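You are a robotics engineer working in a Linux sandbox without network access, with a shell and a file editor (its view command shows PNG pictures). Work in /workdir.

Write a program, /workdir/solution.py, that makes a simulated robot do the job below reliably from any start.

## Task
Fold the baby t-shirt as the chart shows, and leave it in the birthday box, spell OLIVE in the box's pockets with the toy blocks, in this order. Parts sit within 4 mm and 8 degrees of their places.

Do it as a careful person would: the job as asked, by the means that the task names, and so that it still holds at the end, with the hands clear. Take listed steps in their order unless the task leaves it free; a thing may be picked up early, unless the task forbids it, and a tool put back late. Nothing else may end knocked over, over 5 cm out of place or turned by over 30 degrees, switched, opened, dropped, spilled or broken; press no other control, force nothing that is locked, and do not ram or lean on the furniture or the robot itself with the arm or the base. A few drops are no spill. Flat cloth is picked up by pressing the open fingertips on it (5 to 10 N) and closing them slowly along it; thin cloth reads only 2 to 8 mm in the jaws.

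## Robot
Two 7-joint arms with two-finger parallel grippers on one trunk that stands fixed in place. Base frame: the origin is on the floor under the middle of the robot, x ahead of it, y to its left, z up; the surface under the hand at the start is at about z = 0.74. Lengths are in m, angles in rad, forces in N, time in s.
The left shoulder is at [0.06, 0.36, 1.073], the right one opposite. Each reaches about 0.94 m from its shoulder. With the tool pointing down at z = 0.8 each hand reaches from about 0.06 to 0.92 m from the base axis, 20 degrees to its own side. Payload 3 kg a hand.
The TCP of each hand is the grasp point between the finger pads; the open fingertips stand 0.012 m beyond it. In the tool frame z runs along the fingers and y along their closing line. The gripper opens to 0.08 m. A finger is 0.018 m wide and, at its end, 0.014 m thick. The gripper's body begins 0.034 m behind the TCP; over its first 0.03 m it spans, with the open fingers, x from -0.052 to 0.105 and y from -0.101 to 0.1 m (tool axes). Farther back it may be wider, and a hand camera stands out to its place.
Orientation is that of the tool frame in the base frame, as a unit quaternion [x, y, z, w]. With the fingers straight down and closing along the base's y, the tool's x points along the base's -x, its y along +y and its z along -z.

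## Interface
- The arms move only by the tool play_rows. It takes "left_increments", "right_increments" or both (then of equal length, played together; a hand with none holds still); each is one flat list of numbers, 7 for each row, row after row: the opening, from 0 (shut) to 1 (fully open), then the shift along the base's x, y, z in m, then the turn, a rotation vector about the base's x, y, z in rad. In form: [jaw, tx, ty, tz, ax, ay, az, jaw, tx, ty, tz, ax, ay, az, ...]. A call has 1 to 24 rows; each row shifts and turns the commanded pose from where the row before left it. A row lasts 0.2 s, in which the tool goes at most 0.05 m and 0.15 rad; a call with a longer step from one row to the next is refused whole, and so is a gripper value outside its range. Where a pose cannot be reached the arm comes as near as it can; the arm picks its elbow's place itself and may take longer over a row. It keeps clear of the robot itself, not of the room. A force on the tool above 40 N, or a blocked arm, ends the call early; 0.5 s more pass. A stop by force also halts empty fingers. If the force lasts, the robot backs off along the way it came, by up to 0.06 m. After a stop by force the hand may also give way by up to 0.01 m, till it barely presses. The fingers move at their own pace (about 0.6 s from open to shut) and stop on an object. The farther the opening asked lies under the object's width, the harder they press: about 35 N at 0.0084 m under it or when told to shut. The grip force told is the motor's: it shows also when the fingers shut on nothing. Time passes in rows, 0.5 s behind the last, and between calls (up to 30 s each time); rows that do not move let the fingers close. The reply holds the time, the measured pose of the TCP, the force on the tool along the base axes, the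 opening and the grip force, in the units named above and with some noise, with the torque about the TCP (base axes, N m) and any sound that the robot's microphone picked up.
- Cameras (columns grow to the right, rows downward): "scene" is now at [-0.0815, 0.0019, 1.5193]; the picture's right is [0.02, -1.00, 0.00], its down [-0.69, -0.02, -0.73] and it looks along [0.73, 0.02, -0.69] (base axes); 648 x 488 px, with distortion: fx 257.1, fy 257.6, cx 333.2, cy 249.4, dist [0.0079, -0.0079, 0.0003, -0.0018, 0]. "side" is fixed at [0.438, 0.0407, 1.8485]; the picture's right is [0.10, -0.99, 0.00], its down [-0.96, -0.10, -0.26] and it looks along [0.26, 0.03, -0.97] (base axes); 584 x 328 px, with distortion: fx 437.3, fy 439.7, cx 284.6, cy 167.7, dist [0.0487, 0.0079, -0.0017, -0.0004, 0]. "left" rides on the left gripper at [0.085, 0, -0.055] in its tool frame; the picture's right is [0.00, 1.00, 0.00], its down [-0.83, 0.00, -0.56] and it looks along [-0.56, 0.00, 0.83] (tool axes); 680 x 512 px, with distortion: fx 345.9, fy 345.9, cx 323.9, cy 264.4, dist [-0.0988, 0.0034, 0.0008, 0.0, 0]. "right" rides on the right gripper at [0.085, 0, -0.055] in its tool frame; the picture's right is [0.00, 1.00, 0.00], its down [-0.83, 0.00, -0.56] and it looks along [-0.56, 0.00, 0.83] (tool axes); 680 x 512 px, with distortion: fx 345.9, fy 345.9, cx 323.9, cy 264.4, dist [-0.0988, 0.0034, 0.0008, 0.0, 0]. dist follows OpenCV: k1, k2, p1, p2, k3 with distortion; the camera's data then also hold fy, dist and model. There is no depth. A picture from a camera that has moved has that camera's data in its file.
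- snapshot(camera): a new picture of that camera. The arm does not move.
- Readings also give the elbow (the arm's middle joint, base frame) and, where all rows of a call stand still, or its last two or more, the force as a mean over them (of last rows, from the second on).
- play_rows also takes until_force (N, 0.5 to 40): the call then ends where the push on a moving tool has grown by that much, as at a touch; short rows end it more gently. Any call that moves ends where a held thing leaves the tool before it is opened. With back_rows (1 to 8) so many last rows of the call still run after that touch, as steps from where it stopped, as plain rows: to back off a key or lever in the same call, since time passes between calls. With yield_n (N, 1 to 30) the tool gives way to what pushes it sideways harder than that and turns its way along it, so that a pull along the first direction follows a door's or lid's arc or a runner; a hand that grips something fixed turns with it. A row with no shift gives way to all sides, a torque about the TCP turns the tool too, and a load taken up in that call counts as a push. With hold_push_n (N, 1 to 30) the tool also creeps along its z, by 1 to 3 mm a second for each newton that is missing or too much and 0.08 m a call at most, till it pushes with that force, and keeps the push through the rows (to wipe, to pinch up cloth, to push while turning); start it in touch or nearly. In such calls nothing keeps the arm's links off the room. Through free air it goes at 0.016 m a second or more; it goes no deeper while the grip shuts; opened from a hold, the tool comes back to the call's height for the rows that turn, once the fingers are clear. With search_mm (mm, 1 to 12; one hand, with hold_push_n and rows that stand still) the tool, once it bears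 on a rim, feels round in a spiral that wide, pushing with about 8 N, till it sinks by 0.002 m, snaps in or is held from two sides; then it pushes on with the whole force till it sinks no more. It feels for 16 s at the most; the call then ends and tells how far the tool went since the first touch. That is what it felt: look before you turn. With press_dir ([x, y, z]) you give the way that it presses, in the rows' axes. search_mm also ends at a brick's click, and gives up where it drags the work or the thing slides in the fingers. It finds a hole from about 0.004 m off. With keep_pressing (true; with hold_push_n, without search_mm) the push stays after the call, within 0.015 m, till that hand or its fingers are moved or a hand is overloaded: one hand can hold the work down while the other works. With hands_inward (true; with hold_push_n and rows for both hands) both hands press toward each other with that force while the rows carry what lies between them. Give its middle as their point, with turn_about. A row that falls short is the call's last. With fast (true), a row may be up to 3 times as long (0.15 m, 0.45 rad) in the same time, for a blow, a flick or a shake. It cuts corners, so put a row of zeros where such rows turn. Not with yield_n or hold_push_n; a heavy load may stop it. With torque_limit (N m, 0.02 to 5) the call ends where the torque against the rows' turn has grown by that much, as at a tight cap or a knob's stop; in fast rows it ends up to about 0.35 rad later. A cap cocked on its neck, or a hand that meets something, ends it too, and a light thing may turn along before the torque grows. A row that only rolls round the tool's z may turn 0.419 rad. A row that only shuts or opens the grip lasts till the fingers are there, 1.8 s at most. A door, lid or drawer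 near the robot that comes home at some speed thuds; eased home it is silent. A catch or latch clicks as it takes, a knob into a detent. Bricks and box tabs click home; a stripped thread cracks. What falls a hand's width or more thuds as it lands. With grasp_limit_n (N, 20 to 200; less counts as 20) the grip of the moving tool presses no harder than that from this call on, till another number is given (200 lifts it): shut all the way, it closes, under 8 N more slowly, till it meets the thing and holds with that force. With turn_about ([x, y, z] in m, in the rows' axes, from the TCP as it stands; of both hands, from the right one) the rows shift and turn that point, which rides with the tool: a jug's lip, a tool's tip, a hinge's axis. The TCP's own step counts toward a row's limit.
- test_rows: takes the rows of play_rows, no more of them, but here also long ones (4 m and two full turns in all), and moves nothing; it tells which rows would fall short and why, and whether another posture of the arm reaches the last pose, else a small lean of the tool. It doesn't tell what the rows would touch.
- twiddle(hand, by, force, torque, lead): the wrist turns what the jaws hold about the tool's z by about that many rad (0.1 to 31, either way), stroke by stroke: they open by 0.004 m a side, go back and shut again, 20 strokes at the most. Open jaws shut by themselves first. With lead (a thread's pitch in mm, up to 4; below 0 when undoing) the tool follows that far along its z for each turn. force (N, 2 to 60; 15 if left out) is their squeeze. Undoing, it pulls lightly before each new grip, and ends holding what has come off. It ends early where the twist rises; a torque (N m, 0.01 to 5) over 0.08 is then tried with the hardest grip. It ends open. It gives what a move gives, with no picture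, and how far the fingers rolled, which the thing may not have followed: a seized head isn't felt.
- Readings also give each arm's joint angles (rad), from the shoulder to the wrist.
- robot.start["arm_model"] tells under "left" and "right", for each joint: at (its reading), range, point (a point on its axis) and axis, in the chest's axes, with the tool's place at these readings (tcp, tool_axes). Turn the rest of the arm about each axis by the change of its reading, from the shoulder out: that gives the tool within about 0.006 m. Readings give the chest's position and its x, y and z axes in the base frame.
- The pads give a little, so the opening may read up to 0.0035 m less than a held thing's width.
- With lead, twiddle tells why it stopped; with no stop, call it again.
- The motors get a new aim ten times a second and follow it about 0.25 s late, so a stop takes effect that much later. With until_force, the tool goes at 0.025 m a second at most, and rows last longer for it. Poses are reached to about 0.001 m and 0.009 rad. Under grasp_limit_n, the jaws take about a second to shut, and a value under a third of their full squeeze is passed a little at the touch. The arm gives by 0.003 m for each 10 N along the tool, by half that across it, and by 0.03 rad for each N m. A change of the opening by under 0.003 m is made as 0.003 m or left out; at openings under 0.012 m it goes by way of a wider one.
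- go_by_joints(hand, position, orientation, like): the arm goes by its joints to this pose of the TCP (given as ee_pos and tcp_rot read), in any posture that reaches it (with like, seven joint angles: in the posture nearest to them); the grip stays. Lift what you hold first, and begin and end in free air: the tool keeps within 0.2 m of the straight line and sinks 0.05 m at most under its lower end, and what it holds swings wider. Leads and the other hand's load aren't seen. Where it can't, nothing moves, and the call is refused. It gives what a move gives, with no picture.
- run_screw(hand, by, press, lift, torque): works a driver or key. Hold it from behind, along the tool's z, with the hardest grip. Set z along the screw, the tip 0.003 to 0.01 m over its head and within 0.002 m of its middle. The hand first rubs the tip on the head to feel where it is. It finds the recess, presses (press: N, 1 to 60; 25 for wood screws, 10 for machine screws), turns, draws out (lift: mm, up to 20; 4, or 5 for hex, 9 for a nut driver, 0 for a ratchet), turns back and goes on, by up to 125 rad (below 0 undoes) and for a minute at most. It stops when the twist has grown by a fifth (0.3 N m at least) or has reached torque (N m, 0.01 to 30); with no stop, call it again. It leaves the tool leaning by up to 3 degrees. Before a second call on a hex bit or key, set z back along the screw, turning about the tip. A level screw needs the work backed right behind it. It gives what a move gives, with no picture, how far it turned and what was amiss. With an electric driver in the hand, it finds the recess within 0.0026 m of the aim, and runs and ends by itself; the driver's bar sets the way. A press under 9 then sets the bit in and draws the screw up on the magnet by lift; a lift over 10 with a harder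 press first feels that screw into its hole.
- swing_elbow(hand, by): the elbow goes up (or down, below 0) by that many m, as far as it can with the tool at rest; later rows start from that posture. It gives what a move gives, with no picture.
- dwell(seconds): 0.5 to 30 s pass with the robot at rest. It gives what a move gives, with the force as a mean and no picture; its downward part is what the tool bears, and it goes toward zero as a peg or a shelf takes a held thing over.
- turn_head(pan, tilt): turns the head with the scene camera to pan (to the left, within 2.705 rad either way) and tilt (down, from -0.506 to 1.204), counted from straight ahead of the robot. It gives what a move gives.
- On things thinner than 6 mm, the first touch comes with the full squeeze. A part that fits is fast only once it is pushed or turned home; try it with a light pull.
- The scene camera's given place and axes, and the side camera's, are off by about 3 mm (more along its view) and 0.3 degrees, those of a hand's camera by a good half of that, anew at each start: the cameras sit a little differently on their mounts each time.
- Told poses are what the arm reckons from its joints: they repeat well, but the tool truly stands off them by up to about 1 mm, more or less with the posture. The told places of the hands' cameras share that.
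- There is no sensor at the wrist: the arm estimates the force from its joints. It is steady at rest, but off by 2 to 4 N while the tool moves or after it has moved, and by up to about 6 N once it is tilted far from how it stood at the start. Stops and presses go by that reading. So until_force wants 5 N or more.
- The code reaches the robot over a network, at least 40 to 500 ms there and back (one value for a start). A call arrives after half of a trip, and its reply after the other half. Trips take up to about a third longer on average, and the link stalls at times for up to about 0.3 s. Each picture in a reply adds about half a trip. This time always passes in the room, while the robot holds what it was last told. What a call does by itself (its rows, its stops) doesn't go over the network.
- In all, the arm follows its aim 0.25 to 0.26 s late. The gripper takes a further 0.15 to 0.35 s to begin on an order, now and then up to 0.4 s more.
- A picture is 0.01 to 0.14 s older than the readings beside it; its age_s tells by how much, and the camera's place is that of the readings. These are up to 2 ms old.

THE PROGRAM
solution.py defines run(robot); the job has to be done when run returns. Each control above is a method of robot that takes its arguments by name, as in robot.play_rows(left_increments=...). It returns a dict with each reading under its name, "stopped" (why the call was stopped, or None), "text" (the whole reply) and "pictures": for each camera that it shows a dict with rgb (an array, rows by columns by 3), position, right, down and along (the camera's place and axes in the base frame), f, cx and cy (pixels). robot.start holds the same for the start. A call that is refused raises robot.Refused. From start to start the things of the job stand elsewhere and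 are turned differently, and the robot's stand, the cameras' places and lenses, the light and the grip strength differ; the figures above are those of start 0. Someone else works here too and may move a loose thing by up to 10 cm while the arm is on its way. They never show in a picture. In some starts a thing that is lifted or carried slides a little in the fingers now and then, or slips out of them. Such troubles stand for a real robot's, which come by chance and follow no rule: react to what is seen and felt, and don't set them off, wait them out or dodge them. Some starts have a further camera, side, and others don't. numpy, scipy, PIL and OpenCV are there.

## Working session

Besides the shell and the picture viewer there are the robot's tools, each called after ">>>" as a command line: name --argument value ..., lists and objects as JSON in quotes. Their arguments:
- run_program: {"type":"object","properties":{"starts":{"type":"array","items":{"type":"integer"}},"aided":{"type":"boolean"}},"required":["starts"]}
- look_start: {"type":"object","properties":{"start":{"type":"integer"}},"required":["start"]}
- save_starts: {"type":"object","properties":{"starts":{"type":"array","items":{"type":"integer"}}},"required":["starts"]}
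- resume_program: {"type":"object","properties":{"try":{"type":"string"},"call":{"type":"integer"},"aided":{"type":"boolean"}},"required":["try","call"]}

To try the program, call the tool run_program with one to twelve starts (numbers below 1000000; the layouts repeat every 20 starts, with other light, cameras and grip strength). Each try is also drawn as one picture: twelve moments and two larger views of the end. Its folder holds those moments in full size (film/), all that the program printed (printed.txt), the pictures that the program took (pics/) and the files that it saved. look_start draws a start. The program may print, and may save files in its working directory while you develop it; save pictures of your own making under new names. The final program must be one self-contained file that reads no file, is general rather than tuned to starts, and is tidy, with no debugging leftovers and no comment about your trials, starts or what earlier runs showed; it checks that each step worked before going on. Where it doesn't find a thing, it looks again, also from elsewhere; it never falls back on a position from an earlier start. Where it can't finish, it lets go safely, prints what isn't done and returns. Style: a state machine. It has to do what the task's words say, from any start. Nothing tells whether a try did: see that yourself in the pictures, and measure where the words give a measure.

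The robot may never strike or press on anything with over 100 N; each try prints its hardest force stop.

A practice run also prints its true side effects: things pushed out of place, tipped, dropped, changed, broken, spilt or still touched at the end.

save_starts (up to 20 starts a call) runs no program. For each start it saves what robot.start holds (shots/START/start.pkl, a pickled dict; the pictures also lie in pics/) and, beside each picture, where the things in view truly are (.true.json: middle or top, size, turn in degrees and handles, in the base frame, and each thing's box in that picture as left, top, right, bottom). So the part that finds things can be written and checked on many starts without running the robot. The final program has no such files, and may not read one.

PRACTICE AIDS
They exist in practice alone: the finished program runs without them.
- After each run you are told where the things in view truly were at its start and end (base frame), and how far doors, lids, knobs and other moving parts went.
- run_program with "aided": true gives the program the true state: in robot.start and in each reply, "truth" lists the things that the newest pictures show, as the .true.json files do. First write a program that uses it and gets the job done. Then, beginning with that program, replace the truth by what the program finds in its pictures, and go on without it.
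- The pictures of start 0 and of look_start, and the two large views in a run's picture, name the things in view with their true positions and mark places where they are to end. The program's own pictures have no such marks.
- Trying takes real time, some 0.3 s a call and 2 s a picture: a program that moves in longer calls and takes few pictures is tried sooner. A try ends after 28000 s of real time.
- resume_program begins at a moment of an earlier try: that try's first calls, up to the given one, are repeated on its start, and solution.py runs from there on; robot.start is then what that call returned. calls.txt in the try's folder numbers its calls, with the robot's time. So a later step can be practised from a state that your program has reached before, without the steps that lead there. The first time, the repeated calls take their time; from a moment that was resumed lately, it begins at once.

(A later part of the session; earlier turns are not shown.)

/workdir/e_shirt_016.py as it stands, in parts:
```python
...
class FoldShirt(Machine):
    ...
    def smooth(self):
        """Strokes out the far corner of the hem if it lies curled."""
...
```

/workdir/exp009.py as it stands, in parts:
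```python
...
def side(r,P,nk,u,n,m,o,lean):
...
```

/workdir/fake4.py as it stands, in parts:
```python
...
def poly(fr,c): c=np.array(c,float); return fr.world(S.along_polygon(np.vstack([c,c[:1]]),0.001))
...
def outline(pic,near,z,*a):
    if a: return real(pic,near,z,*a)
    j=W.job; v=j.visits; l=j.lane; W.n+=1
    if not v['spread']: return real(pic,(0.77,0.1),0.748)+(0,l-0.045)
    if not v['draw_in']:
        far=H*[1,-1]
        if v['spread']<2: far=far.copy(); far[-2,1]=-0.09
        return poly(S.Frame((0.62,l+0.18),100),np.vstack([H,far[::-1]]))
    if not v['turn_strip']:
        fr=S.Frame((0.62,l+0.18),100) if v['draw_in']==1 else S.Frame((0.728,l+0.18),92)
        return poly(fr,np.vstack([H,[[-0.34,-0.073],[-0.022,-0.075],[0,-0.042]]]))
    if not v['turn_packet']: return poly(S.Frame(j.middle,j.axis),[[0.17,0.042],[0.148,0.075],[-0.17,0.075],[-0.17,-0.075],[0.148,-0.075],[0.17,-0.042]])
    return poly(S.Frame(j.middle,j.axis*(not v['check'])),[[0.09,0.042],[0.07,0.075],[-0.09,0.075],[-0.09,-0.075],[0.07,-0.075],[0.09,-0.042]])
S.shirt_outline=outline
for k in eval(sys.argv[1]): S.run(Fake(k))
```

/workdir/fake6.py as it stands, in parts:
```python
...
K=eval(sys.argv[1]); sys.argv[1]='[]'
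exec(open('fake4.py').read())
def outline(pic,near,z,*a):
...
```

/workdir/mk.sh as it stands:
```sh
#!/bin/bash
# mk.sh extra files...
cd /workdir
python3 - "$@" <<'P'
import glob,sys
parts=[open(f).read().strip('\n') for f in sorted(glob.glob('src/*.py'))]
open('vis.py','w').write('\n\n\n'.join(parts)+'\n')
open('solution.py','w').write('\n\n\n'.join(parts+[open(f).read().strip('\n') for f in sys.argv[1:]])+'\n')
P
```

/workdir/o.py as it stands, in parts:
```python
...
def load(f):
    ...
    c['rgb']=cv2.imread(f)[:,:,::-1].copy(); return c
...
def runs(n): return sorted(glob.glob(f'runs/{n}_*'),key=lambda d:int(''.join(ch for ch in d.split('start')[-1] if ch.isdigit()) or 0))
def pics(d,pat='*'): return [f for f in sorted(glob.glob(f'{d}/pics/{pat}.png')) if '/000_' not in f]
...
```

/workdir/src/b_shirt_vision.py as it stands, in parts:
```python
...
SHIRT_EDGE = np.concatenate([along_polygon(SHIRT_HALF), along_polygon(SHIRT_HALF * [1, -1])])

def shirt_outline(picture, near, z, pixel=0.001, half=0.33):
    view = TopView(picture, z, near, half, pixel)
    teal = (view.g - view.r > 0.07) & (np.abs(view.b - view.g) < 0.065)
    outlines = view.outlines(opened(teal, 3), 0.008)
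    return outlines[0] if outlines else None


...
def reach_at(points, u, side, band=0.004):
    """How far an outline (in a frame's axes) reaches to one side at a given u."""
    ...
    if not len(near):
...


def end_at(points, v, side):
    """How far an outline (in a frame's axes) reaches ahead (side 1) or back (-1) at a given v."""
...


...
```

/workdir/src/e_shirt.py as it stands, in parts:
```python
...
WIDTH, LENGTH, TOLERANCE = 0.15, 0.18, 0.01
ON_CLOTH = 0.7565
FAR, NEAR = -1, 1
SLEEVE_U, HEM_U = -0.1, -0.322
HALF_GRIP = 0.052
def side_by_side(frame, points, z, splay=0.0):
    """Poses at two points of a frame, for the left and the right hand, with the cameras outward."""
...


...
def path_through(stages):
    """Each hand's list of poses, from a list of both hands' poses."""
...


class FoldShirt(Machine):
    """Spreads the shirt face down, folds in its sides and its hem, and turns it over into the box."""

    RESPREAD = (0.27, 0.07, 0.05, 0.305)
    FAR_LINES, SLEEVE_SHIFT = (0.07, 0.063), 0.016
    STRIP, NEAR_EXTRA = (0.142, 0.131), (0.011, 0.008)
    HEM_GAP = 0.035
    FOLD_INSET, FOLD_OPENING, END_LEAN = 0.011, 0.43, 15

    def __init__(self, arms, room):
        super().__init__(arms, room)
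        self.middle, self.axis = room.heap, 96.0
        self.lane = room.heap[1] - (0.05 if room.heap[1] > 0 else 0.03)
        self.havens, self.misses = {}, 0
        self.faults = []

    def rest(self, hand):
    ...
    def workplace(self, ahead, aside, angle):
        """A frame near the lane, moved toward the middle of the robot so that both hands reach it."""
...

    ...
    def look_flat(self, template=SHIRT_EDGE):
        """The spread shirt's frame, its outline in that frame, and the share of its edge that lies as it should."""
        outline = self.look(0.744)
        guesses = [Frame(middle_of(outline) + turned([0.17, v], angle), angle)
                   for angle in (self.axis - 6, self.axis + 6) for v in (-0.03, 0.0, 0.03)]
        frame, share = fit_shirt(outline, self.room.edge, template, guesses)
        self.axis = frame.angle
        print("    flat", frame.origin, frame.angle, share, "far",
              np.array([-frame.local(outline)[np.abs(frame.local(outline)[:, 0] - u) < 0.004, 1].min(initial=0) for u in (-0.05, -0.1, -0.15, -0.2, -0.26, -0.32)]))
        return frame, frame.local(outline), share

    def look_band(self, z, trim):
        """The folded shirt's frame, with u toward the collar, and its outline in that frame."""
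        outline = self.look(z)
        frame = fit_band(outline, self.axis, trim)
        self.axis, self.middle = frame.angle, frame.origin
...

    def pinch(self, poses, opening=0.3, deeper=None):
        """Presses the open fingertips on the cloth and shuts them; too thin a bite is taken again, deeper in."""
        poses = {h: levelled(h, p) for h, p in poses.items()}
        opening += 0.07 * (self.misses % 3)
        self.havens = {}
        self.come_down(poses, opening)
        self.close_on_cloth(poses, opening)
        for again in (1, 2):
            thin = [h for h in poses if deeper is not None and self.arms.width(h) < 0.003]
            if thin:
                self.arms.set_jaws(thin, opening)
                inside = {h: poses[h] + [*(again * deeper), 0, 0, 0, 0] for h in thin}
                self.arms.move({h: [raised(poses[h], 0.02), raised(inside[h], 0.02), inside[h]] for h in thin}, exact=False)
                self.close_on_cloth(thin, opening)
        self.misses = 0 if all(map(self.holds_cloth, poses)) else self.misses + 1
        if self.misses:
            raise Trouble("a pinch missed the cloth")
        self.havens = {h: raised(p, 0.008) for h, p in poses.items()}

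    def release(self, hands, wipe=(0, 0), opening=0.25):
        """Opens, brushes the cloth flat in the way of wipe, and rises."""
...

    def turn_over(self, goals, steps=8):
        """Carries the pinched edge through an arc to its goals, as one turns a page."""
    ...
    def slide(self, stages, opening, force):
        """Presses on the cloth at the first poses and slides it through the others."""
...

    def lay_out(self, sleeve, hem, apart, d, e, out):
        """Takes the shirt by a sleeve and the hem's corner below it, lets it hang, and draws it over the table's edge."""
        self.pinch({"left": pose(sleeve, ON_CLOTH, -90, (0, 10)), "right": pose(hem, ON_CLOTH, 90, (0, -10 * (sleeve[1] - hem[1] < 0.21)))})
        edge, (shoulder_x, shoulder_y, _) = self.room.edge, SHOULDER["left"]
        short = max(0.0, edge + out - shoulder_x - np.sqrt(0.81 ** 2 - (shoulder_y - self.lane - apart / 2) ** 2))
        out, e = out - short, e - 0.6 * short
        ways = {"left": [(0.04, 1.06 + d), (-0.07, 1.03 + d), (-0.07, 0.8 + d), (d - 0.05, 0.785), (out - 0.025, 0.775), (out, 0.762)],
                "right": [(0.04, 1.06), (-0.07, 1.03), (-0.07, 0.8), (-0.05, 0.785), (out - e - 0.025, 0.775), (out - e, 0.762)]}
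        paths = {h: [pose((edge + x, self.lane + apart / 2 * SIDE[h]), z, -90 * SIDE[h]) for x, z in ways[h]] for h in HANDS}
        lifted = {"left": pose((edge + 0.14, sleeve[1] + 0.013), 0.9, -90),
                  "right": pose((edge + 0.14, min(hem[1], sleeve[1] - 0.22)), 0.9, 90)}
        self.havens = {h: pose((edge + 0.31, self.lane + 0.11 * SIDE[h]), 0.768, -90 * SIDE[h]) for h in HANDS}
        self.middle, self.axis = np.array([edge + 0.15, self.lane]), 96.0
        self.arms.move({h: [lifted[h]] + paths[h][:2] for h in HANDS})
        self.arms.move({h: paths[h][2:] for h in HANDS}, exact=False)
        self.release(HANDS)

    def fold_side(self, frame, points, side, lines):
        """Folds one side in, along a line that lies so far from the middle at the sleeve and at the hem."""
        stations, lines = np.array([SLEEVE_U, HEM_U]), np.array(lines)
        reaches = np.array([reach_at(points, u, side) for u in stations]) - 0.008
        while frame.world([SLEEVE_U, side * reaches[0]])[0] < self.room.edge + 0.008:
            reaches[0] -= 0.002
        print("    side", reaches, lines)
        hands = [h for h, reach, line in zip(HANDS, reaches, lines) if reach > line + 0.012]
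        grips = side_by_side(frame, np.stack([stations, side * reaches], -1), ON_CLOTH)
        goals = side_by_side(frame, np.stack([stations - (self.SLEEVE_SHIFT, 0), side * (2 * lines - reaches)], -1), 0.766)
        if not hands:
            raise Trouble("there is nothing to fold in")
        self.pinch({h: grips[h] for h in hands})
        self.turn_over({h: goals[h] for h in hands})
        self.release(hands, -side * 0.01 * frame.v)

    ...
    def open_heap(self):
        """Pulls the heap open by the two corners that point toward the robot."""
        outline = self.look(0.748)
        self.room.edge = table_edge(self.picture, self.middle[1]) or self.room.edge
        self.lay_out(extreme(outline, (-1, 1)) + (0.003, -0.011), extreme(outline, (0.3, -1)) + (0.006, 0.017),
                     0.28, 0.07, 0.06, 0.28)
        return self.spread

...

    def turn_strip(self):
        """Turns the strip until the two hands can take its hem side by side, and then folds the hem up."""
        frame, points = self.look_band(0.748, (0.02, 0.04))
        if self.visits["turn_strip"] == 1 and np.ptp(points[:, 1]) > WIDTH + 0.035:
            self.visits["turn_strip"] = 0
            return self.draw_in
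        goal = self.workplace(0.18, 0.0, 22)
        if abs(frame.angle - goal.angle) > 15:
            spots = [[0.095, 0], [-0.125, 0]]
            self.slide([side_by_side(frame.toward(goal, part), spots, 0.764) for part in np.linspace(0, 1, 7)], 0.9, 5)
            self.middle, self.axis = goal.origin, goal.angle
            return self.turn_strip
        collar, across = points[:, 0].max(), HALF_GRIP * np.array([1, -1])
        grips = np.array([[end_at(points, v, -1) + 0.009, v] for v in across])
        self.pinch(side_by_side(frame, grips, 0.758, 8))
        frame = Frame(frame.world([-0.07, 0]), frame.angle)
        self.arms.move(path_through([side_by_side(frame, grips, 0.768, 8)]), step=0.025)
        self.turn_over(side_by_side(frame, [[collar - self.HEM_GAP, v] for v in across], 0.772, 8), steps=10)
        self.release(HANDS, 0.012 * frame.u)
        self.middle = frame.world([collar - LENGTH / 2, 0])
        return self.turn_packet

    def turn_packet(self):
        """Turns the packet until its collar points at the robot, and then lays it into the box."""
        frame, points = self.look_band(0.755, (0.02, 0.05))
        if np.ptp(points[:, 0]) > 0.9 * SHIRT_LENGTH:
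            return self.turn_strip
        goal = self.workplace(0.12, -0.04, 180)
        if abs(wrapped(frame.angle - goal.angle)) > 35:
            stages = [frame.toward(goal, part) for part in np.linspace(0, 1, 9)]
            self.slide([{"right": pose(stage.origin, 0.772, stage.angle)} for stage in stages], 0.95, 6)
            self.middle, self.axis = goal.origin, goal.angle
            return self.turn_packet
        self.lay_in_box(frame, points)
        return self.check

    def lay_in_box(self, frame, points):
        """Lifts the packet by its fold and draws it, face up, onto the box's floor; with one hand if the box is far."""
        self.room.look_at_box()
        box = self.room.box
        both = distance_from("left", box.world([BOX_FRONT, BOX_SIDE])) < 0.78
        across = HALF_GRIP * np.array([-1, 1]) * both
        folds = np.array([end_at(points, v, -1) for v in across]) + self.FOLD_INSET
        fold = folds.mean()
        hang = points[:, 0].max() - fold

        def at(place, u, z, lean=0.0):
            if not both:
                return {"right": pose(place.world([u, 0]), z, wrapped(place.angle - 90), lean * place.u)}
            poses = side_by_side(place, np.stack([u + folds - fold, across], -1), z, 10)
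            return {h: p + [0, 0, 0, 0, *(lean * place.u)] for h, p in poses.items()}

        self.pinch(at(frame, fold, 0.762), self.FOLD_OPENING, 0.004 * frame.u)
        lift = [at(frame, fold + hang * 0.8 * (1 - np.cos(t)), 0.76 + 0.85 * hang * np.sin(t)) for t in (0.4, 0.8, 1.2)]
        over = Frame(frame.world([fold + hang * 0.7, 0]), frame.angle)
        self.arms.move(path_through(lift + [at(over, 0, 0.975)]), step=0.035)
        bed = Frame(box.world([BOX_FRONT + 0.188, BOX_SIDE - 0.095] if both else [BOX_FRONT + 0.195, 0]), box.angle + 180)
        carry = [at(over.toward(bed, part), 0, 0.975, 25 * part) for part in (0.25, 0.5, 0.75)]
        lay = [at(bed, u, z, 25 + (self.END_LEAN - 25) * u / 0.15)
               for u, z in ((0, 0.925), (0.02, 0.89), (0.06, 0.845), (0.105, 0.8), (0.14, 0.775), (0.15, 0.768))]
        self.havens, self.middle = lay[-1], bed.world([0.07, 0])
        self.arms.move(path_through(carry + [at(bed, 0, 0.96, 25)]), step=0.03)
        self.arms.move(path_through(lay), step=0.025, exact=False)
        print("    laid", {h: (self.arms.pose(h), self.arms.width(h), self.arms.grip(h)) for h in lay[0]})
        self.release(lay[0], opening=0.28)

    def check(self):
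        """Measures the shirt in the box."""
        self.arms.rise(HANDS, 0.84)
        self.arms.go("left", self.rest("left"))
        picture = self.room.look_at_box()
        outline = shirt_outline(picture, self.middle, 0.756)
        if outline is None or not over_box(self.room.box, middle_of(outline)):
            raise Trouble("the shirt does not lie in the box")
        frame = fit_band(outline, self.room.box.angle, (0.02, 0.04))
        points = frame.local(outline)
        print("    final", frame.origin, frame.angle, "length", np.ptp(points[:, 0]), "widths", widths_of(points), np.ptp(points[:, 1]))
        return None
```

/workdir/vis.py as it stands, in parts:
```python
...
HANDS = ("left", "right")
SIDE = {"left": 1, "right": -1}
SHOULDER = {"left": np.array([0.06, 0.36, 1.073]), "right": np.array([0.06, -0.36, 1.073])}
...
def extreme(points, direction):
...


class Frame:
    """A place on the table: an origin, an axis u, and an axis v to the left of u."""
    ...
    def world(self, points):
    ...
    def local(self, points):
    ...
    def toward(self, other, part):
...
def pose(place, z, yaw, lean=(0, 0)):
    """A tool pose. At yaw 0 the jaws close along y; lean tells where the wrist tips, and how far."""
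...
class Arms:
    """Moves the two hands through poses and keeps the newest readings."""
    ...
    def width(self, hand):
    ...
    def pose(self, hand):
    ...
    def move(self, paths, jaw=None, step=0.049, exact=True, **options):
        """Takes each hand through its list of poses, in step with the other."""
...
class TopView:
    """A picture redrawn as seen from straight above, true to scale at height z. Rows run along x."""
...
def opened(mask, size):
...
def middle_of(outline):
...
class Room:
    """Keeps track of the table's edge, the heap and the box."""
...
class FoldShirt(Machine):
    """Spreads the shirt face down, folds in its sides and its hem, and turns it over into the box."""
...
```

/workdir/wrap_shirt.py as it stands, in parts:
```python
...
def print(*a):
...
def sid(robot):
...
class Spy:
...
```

```bash
cd /workdir && cp src/e_shirt.py e_shirt_024.py && python3 - <<'E'
import re
p='src/e_shirt.py'; s=open(p).read()
s=s.replace('''    RESPREAD = (0.27, 0.07, 0.05, 0.305)
    FAR_LINES, SLEEVE_SHIFT = (0.07, 0.063), 0.016
    STRIP, NEAR_EXTRA = (0.142, 0.131), (0.011, 0.008)
    HEM_GAP = 0.035
    FOLD_INSET, FOLD_OPENING, END_LEAN = 0.011, 0.43, 15
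''','''    MOST_STEPS = 70
    HEM_STYLE, WIPE = ((0.007, 0.009), 0), 0.0
    FAR_LINES, SLEEVE_SHIFT = (0.078, 0.069), 0.016
    STRIP, NEAR_EXTRA = (0.142, 0.134), (0.011, 0.008)
    HEM_GAP = 0.035
    FOLD_INSET, FOLD_OPENING, END_LEAN = 0.01, 0.43, 15
''')
s=s.replace('''    def pinch(self, poses, opening=0.3, deeper=None):''','''    def pinch(self, poses, opening=0.3, deeper=None, bite=0.0015):''')
s=s.replace('''self.arms.width(h) < 0.003]''','''self.arms.width(h) < bite]''')
a=s.index('    def lay_out('); b=s.index('    def fold_side(')
s=s[:a]+'''    def lay_out(self, grips, apart):
        """Takes the shirt by a sleeve and the hem's corner below it, lets it hang, and draws it over the table's edge."""
        self.pinch(grips)
        edge, (shoulder_x, shoulder_y, _) = self.room.edge, SHOULDER["left"]
        short = max(0.0, edge + 0.31 - shoulder_x - np.sqrt(0.81 ** 2 - (shoulder_y - self.lane - apart / 2) ** 2))
        sleeve_end, hem_end = 0.31 - short, 0.255 - 0.4 * short
        ways = {"left": [(0.04, 1.13), (-0.07, 1.1), (-0.07, 0.87), (0.02, 0.785), (sleeve_end - 0.025, 0.775), (sleeve_end, 0.762)],
                "right": [(0.04, 1.06), (-0.07, 1.03), (-0.07, 0.8), (-0.05, 0.785), (hem_end - 0.025, 0.775), (hem_end, 0.762)]}
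        yaws = {h: grips[h][3] for h in HANDS}
        paths = {h: [pose((edge + x, self.lane + apart / 2 * SIDE[h]), z, yaws[h]) for x, z in ways[h]] for h in HANDS}
        sleeve, hem = grips["left"], grips["right"]
        x = min(edge + 0.14, hem[0] + 0.02)
        lifted = {"left": pose((x, sleeve[1] + 0.013 * (sleeve[1] - hem[1] < 0.22)), 0.9 + 0.04 * (hem[0] > sleeve[0] + 0.06), yaws["left"]),
                  "right": pose((x, min(hem[1], sleeve[1] - 0.22)), 0.9, yaws["right"])}
        self.havens = {h: pose((edge + 0.28, self.lane + 0.11 * SIDE[h]), 0.768, yaws[h]) for h in HANDS}
        self.middle, self.axis = np.array([edge + 0.15, self.lane]), 96.0
        self.arms.move({h: [lifted[h]] + paths[h][:2] for h in HANDS})
        self.arms.move({h: paths[h][2:] for h in HANDS}, exact=False)
        self.release(HANDS, (self.WIPE, 0))

    def near_sleeve_hangs(self, frame):
        return frame.world([SLEEVE_U, NEAR * 0.195])[0] < self.room.edge

    def pull_onto_table(self, frame, spots, z):
        """Presses on two spots of the spread shirt and slides it until its near sleeve lies on the table."""
        goal = Frame((self.room.edge + 0.218, frame.origin[1]), 92)
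        self.slide([side_by_side(frame.toward(goal, part), spots, z) for part in (0, 0.5, 1)], 0.1, 6)
        self.middle, self.axis = goal.world([-0.17, 0.03]), goal.angle

'''+s[b:]
a=s.index('        self.lay_out(extreme(outline, (-1, 1))'); b=s.index('    def turn_strip(')
s=s[:a]+'''        self.lay_out({"left": pose(extreme(outline, (-1, 1)) + (0.003, -0.011), ON_CLOTH, -90, (0, 10)),
                      "right": pose(extreme(outline, (0.3, -1)) + (0.006, 0.017), ON_CLOTH, 90, (0, -10))}, 0.28)
        return self.spread

    def spread(self):
        """Folds in the far side if the shirt lies flat and face down; else has it laid out anew."""
        frame, points, share = self.look_flat()
        hem = np.linalg.norm(extreme(points, (-1, FAR)) - extreme(points, (-1, NEAR)))
        face_up = print_middle(self.picture, frame.world(points), 0.746) is not None
        late = np.clip(self.visits["spread"] - 3, 0, 6)
        print("    hem", hem, share, face_up)
        if not face_up and share > 0.95 - 0.012 * late and hem > 0.232 - 0.002 * late:
            self.fold_side(frame, points, FAR, self.FAR_LINES)
            return self.draw_in
        if self.near_sleeve_hangs(frame):
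            self.pull_onto_table(frame, [[-0.08, -0.085 + 0.05 * (self.lane < -0.05)], [-0.27, -0.075]], 0.76)
        return self.turn_shirt

    def turn_shirt(self):
        """Lays the shirt out from its near side, which turns it over and lets the far side hang out smooth."""
        frame, points, share = self.look_flat()
        if self.near_sleeve_hangs(frame):
            self.pull_onto_table(frame, [[-0.08, -0.035], [-0.27, -0.055]], 0.76)
            return self.turn_shirt
        upright = Frame(frame.origin, np.clip(frame.angle, 84, 110))
        points = upright.local(frame.world(points))
        (along, across), yaw = self.HEM_STYLE
        sleeve, hem = upright.world([extreme(points, (0.5, NEAR)) + (-0.012, -0.008),
                                     extreme(points, (-1, 0.7 * NEAR)) + (along, -across)])
        self.lay_out({"left": pose(sleeve, ON_CLOTH, -90), "right": pose(hem, ON_CLOTH, yaw)}, 0.27)
        return self.spread

    def draw_in(self):
        """Slides the shirt onto the table until its near sleeve can be taken, and then folds in its near side."""
        frame, points, share = self.look_flat(SHIRT_EDGE[SHIRT_EDGE[:, 1] > -0.055])
        folds = np.array([reach_at(points, u, FAR) for u in (SLEEVE_U, HEM_U)])
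        if self.near_sleeve_hangs(frame):
            self.pull_onto_table(frame, [[u, FAR * (min(reach_at(points, u, FAR), 0.1) - 0.018)] for u in (-0.08, -0.27)], 0.763)
            return self.draw_in
        if np.abs(folds - np.divide(self.STRIP, 2)).max() > 0.016 or share < 0.8:
            print("    The far side is not folded along its line.")
            return self.turn_shirt
        self.fold_side(frame, points, NEAR, np.clip(self.STRIP - folds, (0.063, 0.06), (0.079, 0.075)) + self.NEAR_EXTRA)
        self.middle, self.axis = frame.world([-0.17, 0]), frame.angle
        return self.turn_strip

'''+s[b:]
a=s.index('        goal = self.workplace(0.18, 0.0, 22)'); b=s.index('    def turn_packet(')
s=s[:a]+'''        goal = self.workplace(0.2, -0.01, 20)
        collar, across = points[:, 0].max(), HALF_GRIP * np.array([1, -1])
        grips = np.array([[end_at(points, v, -1) + 0.009, v] for v in across])
        if abs(frame.angle - goal.angle) > 10 or frame.world(grips)[:, 0].min() < self.room.edge + 0.02:
            spots = [[0.095, 0], [-0.125, 0]]
            self.slide([side_by_side(frame.toward(goal, part), spots, 0.764) for part in np.linspace(0, 1, 7)], 0.9, 5)
            self.middle, self.axis = goal.origin, goal.angle
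            return self.turn_strip
        self.pinch(side_by_side(frame, grips, 0.758, 11), deeper=0.004 * frame.u)
        held = np.mean([self.arms.pose(h)[:2] for h in HANDS], axis=0)
        grips[:, 0] = [frame.local(self.arms.pose(h)[:2])[0] for h in HANDS]
        self.arms.move(path_through([side_by_side(frame, grips - (0.075, 0), 0.768, 14)]), step=0.025, exact=False)
        frame = Frame(frame.origin + np.mean([self.arms.pose(h)[:2] for h in HANDS], axis=0) - held, frame.angle)
        self.turn_over(side_by_side(frame, [[collar - self.HEM_GAP, v] for v in across], 0.772, 10), steps=10)
        self.release(HANDS, 0.012 * frame.u)
        self.middle = frame.world([collar - LENGTH / 2, 0])
        return self.turn_packet

'''+s[b:]
s=s.replace("self.FOLD_OPENING, 0.004 * frame.u)","self.FOLD_OPENING, 0.004 * frame.u, 0.003)")
s=s.replace('''widths_of(points), np.ptp(points[:, 1]))
        return None''','''widths_of(points), np.ptp(points[:, 1]))
        print("    print", frame.local(print_middle(picture, outline, 0.77)))
        return None''')
open(p,'w').write(s)
p='src/b_shirt_vision.py'; s=open(p).read()
s=s.replace('''def shirt_outline(picture, near, z, pixel=0.001, half=0.33):
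    view = TopView(picture, z, near, half, pixel)
    teal = (view.g - view.r > 0.07) & (np.abs(view.b - view.g) < 0.065)
    outlines = view.outlines(opened(teal, 3), 0.008)
    return outlines[0] if outlines else None
''','''def teal(view):
    return opened((view.g - view.r > 0.07) & (np.abs(view.b - view.g) < 0.065), 3)


def shirt_outline(picture, near, z, pixel=0.001, half=0.33):
    view = TopView(picture, z, near, half, pixel)
    outlines = view.outlines(teal(view), 0.008)
    return outlines[0] if outlines else None


def print_middle(picture, outline, z):
    """The middle of the print on the shirt's front, or None if it does not show."""
    view = TopView(picture, z, middle_of(outline), 0.25)
    cells = np.round((outline - view.corner) / view.pixel).astype(np.int32)[:, ::-1]
    inside = cv2.erode(cv2.fillPoly(np.zeros(view.seen.shape, np.uint8), [cells], 1), np.ones((13, 13))) > 0
    red = view.image[..., 0]
    marks = view.places[inside & ~teal(view) & (red > 1.7 * np.median(red[inside]))]
    return np.percentile(marks, (2, 98), axis=0).mean(0) if len(marks) > 400 else None
''')
s=s.replace('''    return frame




def widths_of''','''    return frame


def widths_of''')
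open(p,'w').write(s)
E
./mk.sh; cat > t12.py <<'E'
import o,sys,cv2,numpy as np,vis as S,glob
def cnt(picture,outline,z):
    view = S.TopView(picture, z, S.middle_of(outline), 0.25)
    cells = np.round((outline - view.corner) / view.pixel).astype(np.int32)[:, ::-1]
    inside = cv2.erode(cv2.fillPoly(np.zeros(view.seen.shape, np.uint8), [cells], 1), np.ones((13, 13))) > 0
    red = view.image[..., 0]
    return int((inside & ~S.teal(view) & (red > 1.7 * np.median(red[inside]))).sum())
for d in o.runs('024')+o.runs('023'):
    out=[]
    for f in [f for f in o.pics(d) if 'scene' not in f][1:]:
        c=o.load(f); y=-0.2*(int(d.split('start')[-1])%20==9)
        ol=S.shirt_outline(c,(0.68,y+(0.04 if c['position'][1]>y-0.2 else -0.27)),0.75)
        out.append(cnt(c,ol,0.75) if ol is not None else -1)
    print(d[5:],out)
E
python3 t12.py
```

```text
024_start0 [0, 0, 0, 0, 0, 0]
024_start1 [0, 0, 0, 0, 0, 0, 0, 0, 0, 0, 0, 0, 0, 0]
024_start2 [0, 0, 0, 0, 0, 0, 0, 0, 0, 0, 0, 0]
024_start3 [0, 0, 0, 2852, 2807, 2820, 0, 0, 0, 0]
024_start4 [0, 0, 0, 2861, 2787, 2801, 0, 0, 0]
024_start5 [1381, 0, 0, 0, 0]
024_start6 [1896, 0, 0, 0, 0, 0, 0]
024_start8 [0, 0, 0, 0, 0, 0, 0, 0]
024_start9 [0, 0, 0, 0, 0, 0]
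024_start10 [0, 0, 0, 0, 0, 0]
024_start11 [0, 0, 0, 0, 0, 0, 0]
024_start29 [0, 0, 1955, 2209, 0, 0, 0]
023_start0 [0, 0, 0, 0, 0, 0, 0, 0, 0, 0, 0, 0, 0, 0, 0, 0, 0, 0, 0, 0, 0, 0, 0, 0, 0]
023_start1 [0, 0, 0, 0, 0, 0, 0, 0, 0, 0, 0, 0, 0, 0, 0, 0, 0, 0, 0, 0, 0, 0, 0, 0, 0]
023_start2 [0, 0, 0, 0, 0, 0, 0, 0, 0, 0, 0, 0, 0, 0, 0, 0, 0, 3078]
023_start3 [0, 0, 0, 0, 0, 0, 0, 0, 0, 0, 0, 0, 0, 0, 0, 0, 0, 0, 0]
023_start4 [0, 0, 0, 0, 0, 0, 0, 0, 0, 0, 0, 3309]
023_start5 [0, 0, 0, 0, 0, 0, 0, 0, 0, 0, 3363]
023_start6 [0, 0, 0, 0, 0, 0, 0, 0, 0, 0, 0, 3415]
023_start8 [0, 0, 0, 0, 0, 0, 0, 0, 0, 0, 0, 0, 0, 0, 0]
023_start9 []
023_start10 [0, 0, 0, 0, 0, 0, 0, 0, 0, 0, 0, 0, 0, 0, 0, 0, 0, 0, 0, 0, 0, 0, 0, 0, 0, 0, 2587]
023_start29 [0, 0, 0, 0, 0, 0, 0, 0, 0]
023_start49 [0, 0, 0, 0, 0, 0, 0, 0, 0, 0, -1, 2842]
```

```bash
cd /workdir && python3 - <<'E'
s=open('fake4.py').read()
s=s.replace("""        if v['spread']<2: far=far.copy(); far[-2,1]=-0.09
        return poly(S.Frame((0.62,l+0.18),100),np.vstack([H,far[::-1]]))""","""        if v['spread']<2: far=far.copy(); far[-2,1]=-0.09
        j.room.edge=0.52
        return poly(S.Frame((0.62,l+0.18),100) if v['spread']>v['turn_shirt'] else S.Frame((0.735,l+0.18),92),np.vstack([H,far[::-1]]))""")
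s=s.replace("S.shirt_outline=outline","S.shirt_outline=outline\nS.table_edge=lambda *a:0.52\nS.print_middle=lambda p,ol,z: S.middle_of(ol) if W.job.visits['spread']==2 or W.job.visits['check'] else None")
open('fake4.py','w').write(s)
E
cat > exp025.py <<'E'
X=dict(HEM_STYLE=((0.009,0.006),90)); Wp=dict(WIPE=0.014)
V={0:{},1:X,2:Wp,3:{**X,**Wp},4:{},5:X,6:Wp,8:{**X,**Wp},10:{},9:{},29:X,49:Wp}
def run(robot):
    k=sid(robot); t0=time.time(); print('exp',k,V[k])
    for n,v in V[k].items(): setattr(FoldShirt,n,v)
    try:
        arms=Arms(Spy(robot)); room=Room(arms); job=FoldShirt(arms,room)
        job.MOST_STEPS=24; job.MOST_TROUBLES=3
        job.run(job.open_heap)
    except Exception: print(traceback.format_exc()[-300:])
    print('real',time.time()-t0)
E
./mk.sh wrap_shirt.py exp025.py && for k in 0 9; do python3 fake4.py "[$k]"; cut -c1-170 log.txt | grep -v pinch | head -60; done
```

```text
exp 0 {}
0 s: open_heap
15 s: spread
    flat [0.6197 0.2238] 99.8978 0.8333 far [0.1571 0.1948 0.1303 0.1202 0.1078 0.0957]
    hem 0.2140 0.8333 False
23 s: turn_shirt
    flat [0.7344 0.2238] 92.0322 0.8686 far [0.1564 0.195  0.1725 0.1201 0.1078 0.0953]
38 s: spread
    flat [0.6204 0.2239] 99.9544 1.0000 far [0.1564 0.1941 0.1305 0.1288 0.1268 0.1247]
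    hem 0.2480 1.0000 True
46 s: turn_shirt
    flat [0.7351 0.2237] 91.9594 1.0000 far [0.1567 0.1944 0.1308 0.1291 0.1271 0.125 ]
61 s: spread
    flat [0.6204 0.2239] 99.9544 1.0000 far [0.1564 0.1941 0.1305 0.1288 0.1268 0.1247]
    hem 0.2480 1.0000 False
    side [0.1861 0.1167] [0.078 0.069]
73 s: draw_in
    flat [0.6195 0.2239] 100.0976 0.9171 far [0.0752 0.0748 0.0744 0.074  0.0735 0.0731]
80 s: draw_in
    flat [0.7274 0.2242] 92.1661 1.0000 far [0.0753 0.0748 0.0743 0.0739 0.0733 0.0728]
    side [0.1861 0.1171] [0.0782 0.0692]
91 s: turn_strip
    band [0.734  0.0519] 92.1661 length 0.3400 widths [0.15 0.15 0.15 0.15 0.15 0.15 0.15]
100 s: turn_strip
    band [0.7178 0.033 ] 20.0000 length 0.3400 widths [0.15 0.15 0.15 0.15 0.15 0.15 0.15]
116 s: turn_packet
    band [0.7227 0.0348] 20.0000 length 0.1800 widths [0.15 0.15 0.15 0.15 0.15 0.15 0.15]
128 s: turn_packet
    band [0.6421 0.0038] 180.0000 length 0.1800 widths [0.15 0.15 0.15 0.15 0.15 0.15 0.15]
    box (array([ 0.841, -0.3  ]), 0.0)
    laid {'left': (array([  0.612,  -0.217,   0.768, -90.   , -15.   ,  10.   ]), 0.003, 30), 'right': (array([  0.612,  -0.321,   0.768,  90.   , -15.   , -10.   ]), 0.0
148 s: check
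    box (array([ 0.841, -0.3  ]), 0.0)
    final [ 0.6899 -0.269 ] 0.0000 length 0.1800 widths [0.15 0.15 0.15 0.15 0.15 0.15 0.15] 0.1500
    print [0. 0.]
real 0.9621
exp 9 {}
0 s: open_heap
16 s: spread
    flat [0.6196 0.0535] 99.9645 0.8333 far [0.1572 0.1949 0.1303 0.1201 0.1079 0.0954]
    hem 0.2140 0.8333 False
24 s: turn_shirt
    flat [0.7347 0.0535] 91.9095 0.8686 far [0.1571 0.1948 0.1303 0.1201 0.1078 0.0956]
38 s: spread
    flat [0.6201 0.0535] 99.9805 1.0000 far [0.1557 0.1943 0.1307 0.129  0.1269 0.1248]
    hem 0.2480 1.0000 True
47 s: turn_shirt
    flat [0.7348 0.0535] 92.0343 1.0000 far [0.156  0.1946 0.1721 0.1291 0.127  0.1249]
61 s: spread
    flat [0.6201 0.0535] 99.9805 1.0000 far [0.1557 0.1943 0.1307 0.129  0.1269 0.1248]
    hem 0.2480 1.0000 False
    side [0.1863 0.1168] [0.078 0.069]
73 s: draw_in
    flat [0.6189 0.0534] 100.3511 0.9259 far [0.0756 0.075  0.0744 0.0738 0.073  0.0723]
80 s: draw_in
    flat [0.7278 0.0537] 92.0553 1.0000 far [0.075  0.0747 0.0743 0.0739 0.0735 0.0731]
    side [0.1863 0.1168] [0.0783 0.0689]
91 s: turn_strip
    band [ 0.7339 -0.1185] 92.0553 length 0.3400 widths [0.15 0.15 0.15 0.15 0.15 0.15 0.15]
100 s: turn_strip
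    band [ 0.7178 -0.0873] 20.0000 length 0.3400 widths [0.15 0.15 0.15 0.15 0.15 0.15 0.15]
115 s: turn_packet
    band [ 0.7227 -0.0855] 20.0000 length 0.1800 widths [0.15 0.15 0.15 0.15 0.15 0.15 0.15]
127 s: turn_packet
    band [ 0.6421 -0.1165] 180.0000 length 0.1800 widths [0.15 0.15 0.15 0.15 0.15 0.15 0.15]
    box (array([ 0.841, -0.5  ]), 0.0)
    laid {'right': (array([  0.619,  -0.5  ,   0.768,  90.   , -15.   ,  -0.   ]), 0.003, 30)}
150 s: check
    box (array([ 0.841, -0.5  ]), 0.0)
    final [ 0.6969 -0.5   ] 0.0000 length 0.1800 widths [0.15 0.15 0.15 0.15 0.15 0.15 0.15] 0.1500
    print [-0. -0.]
real 0.9449
```

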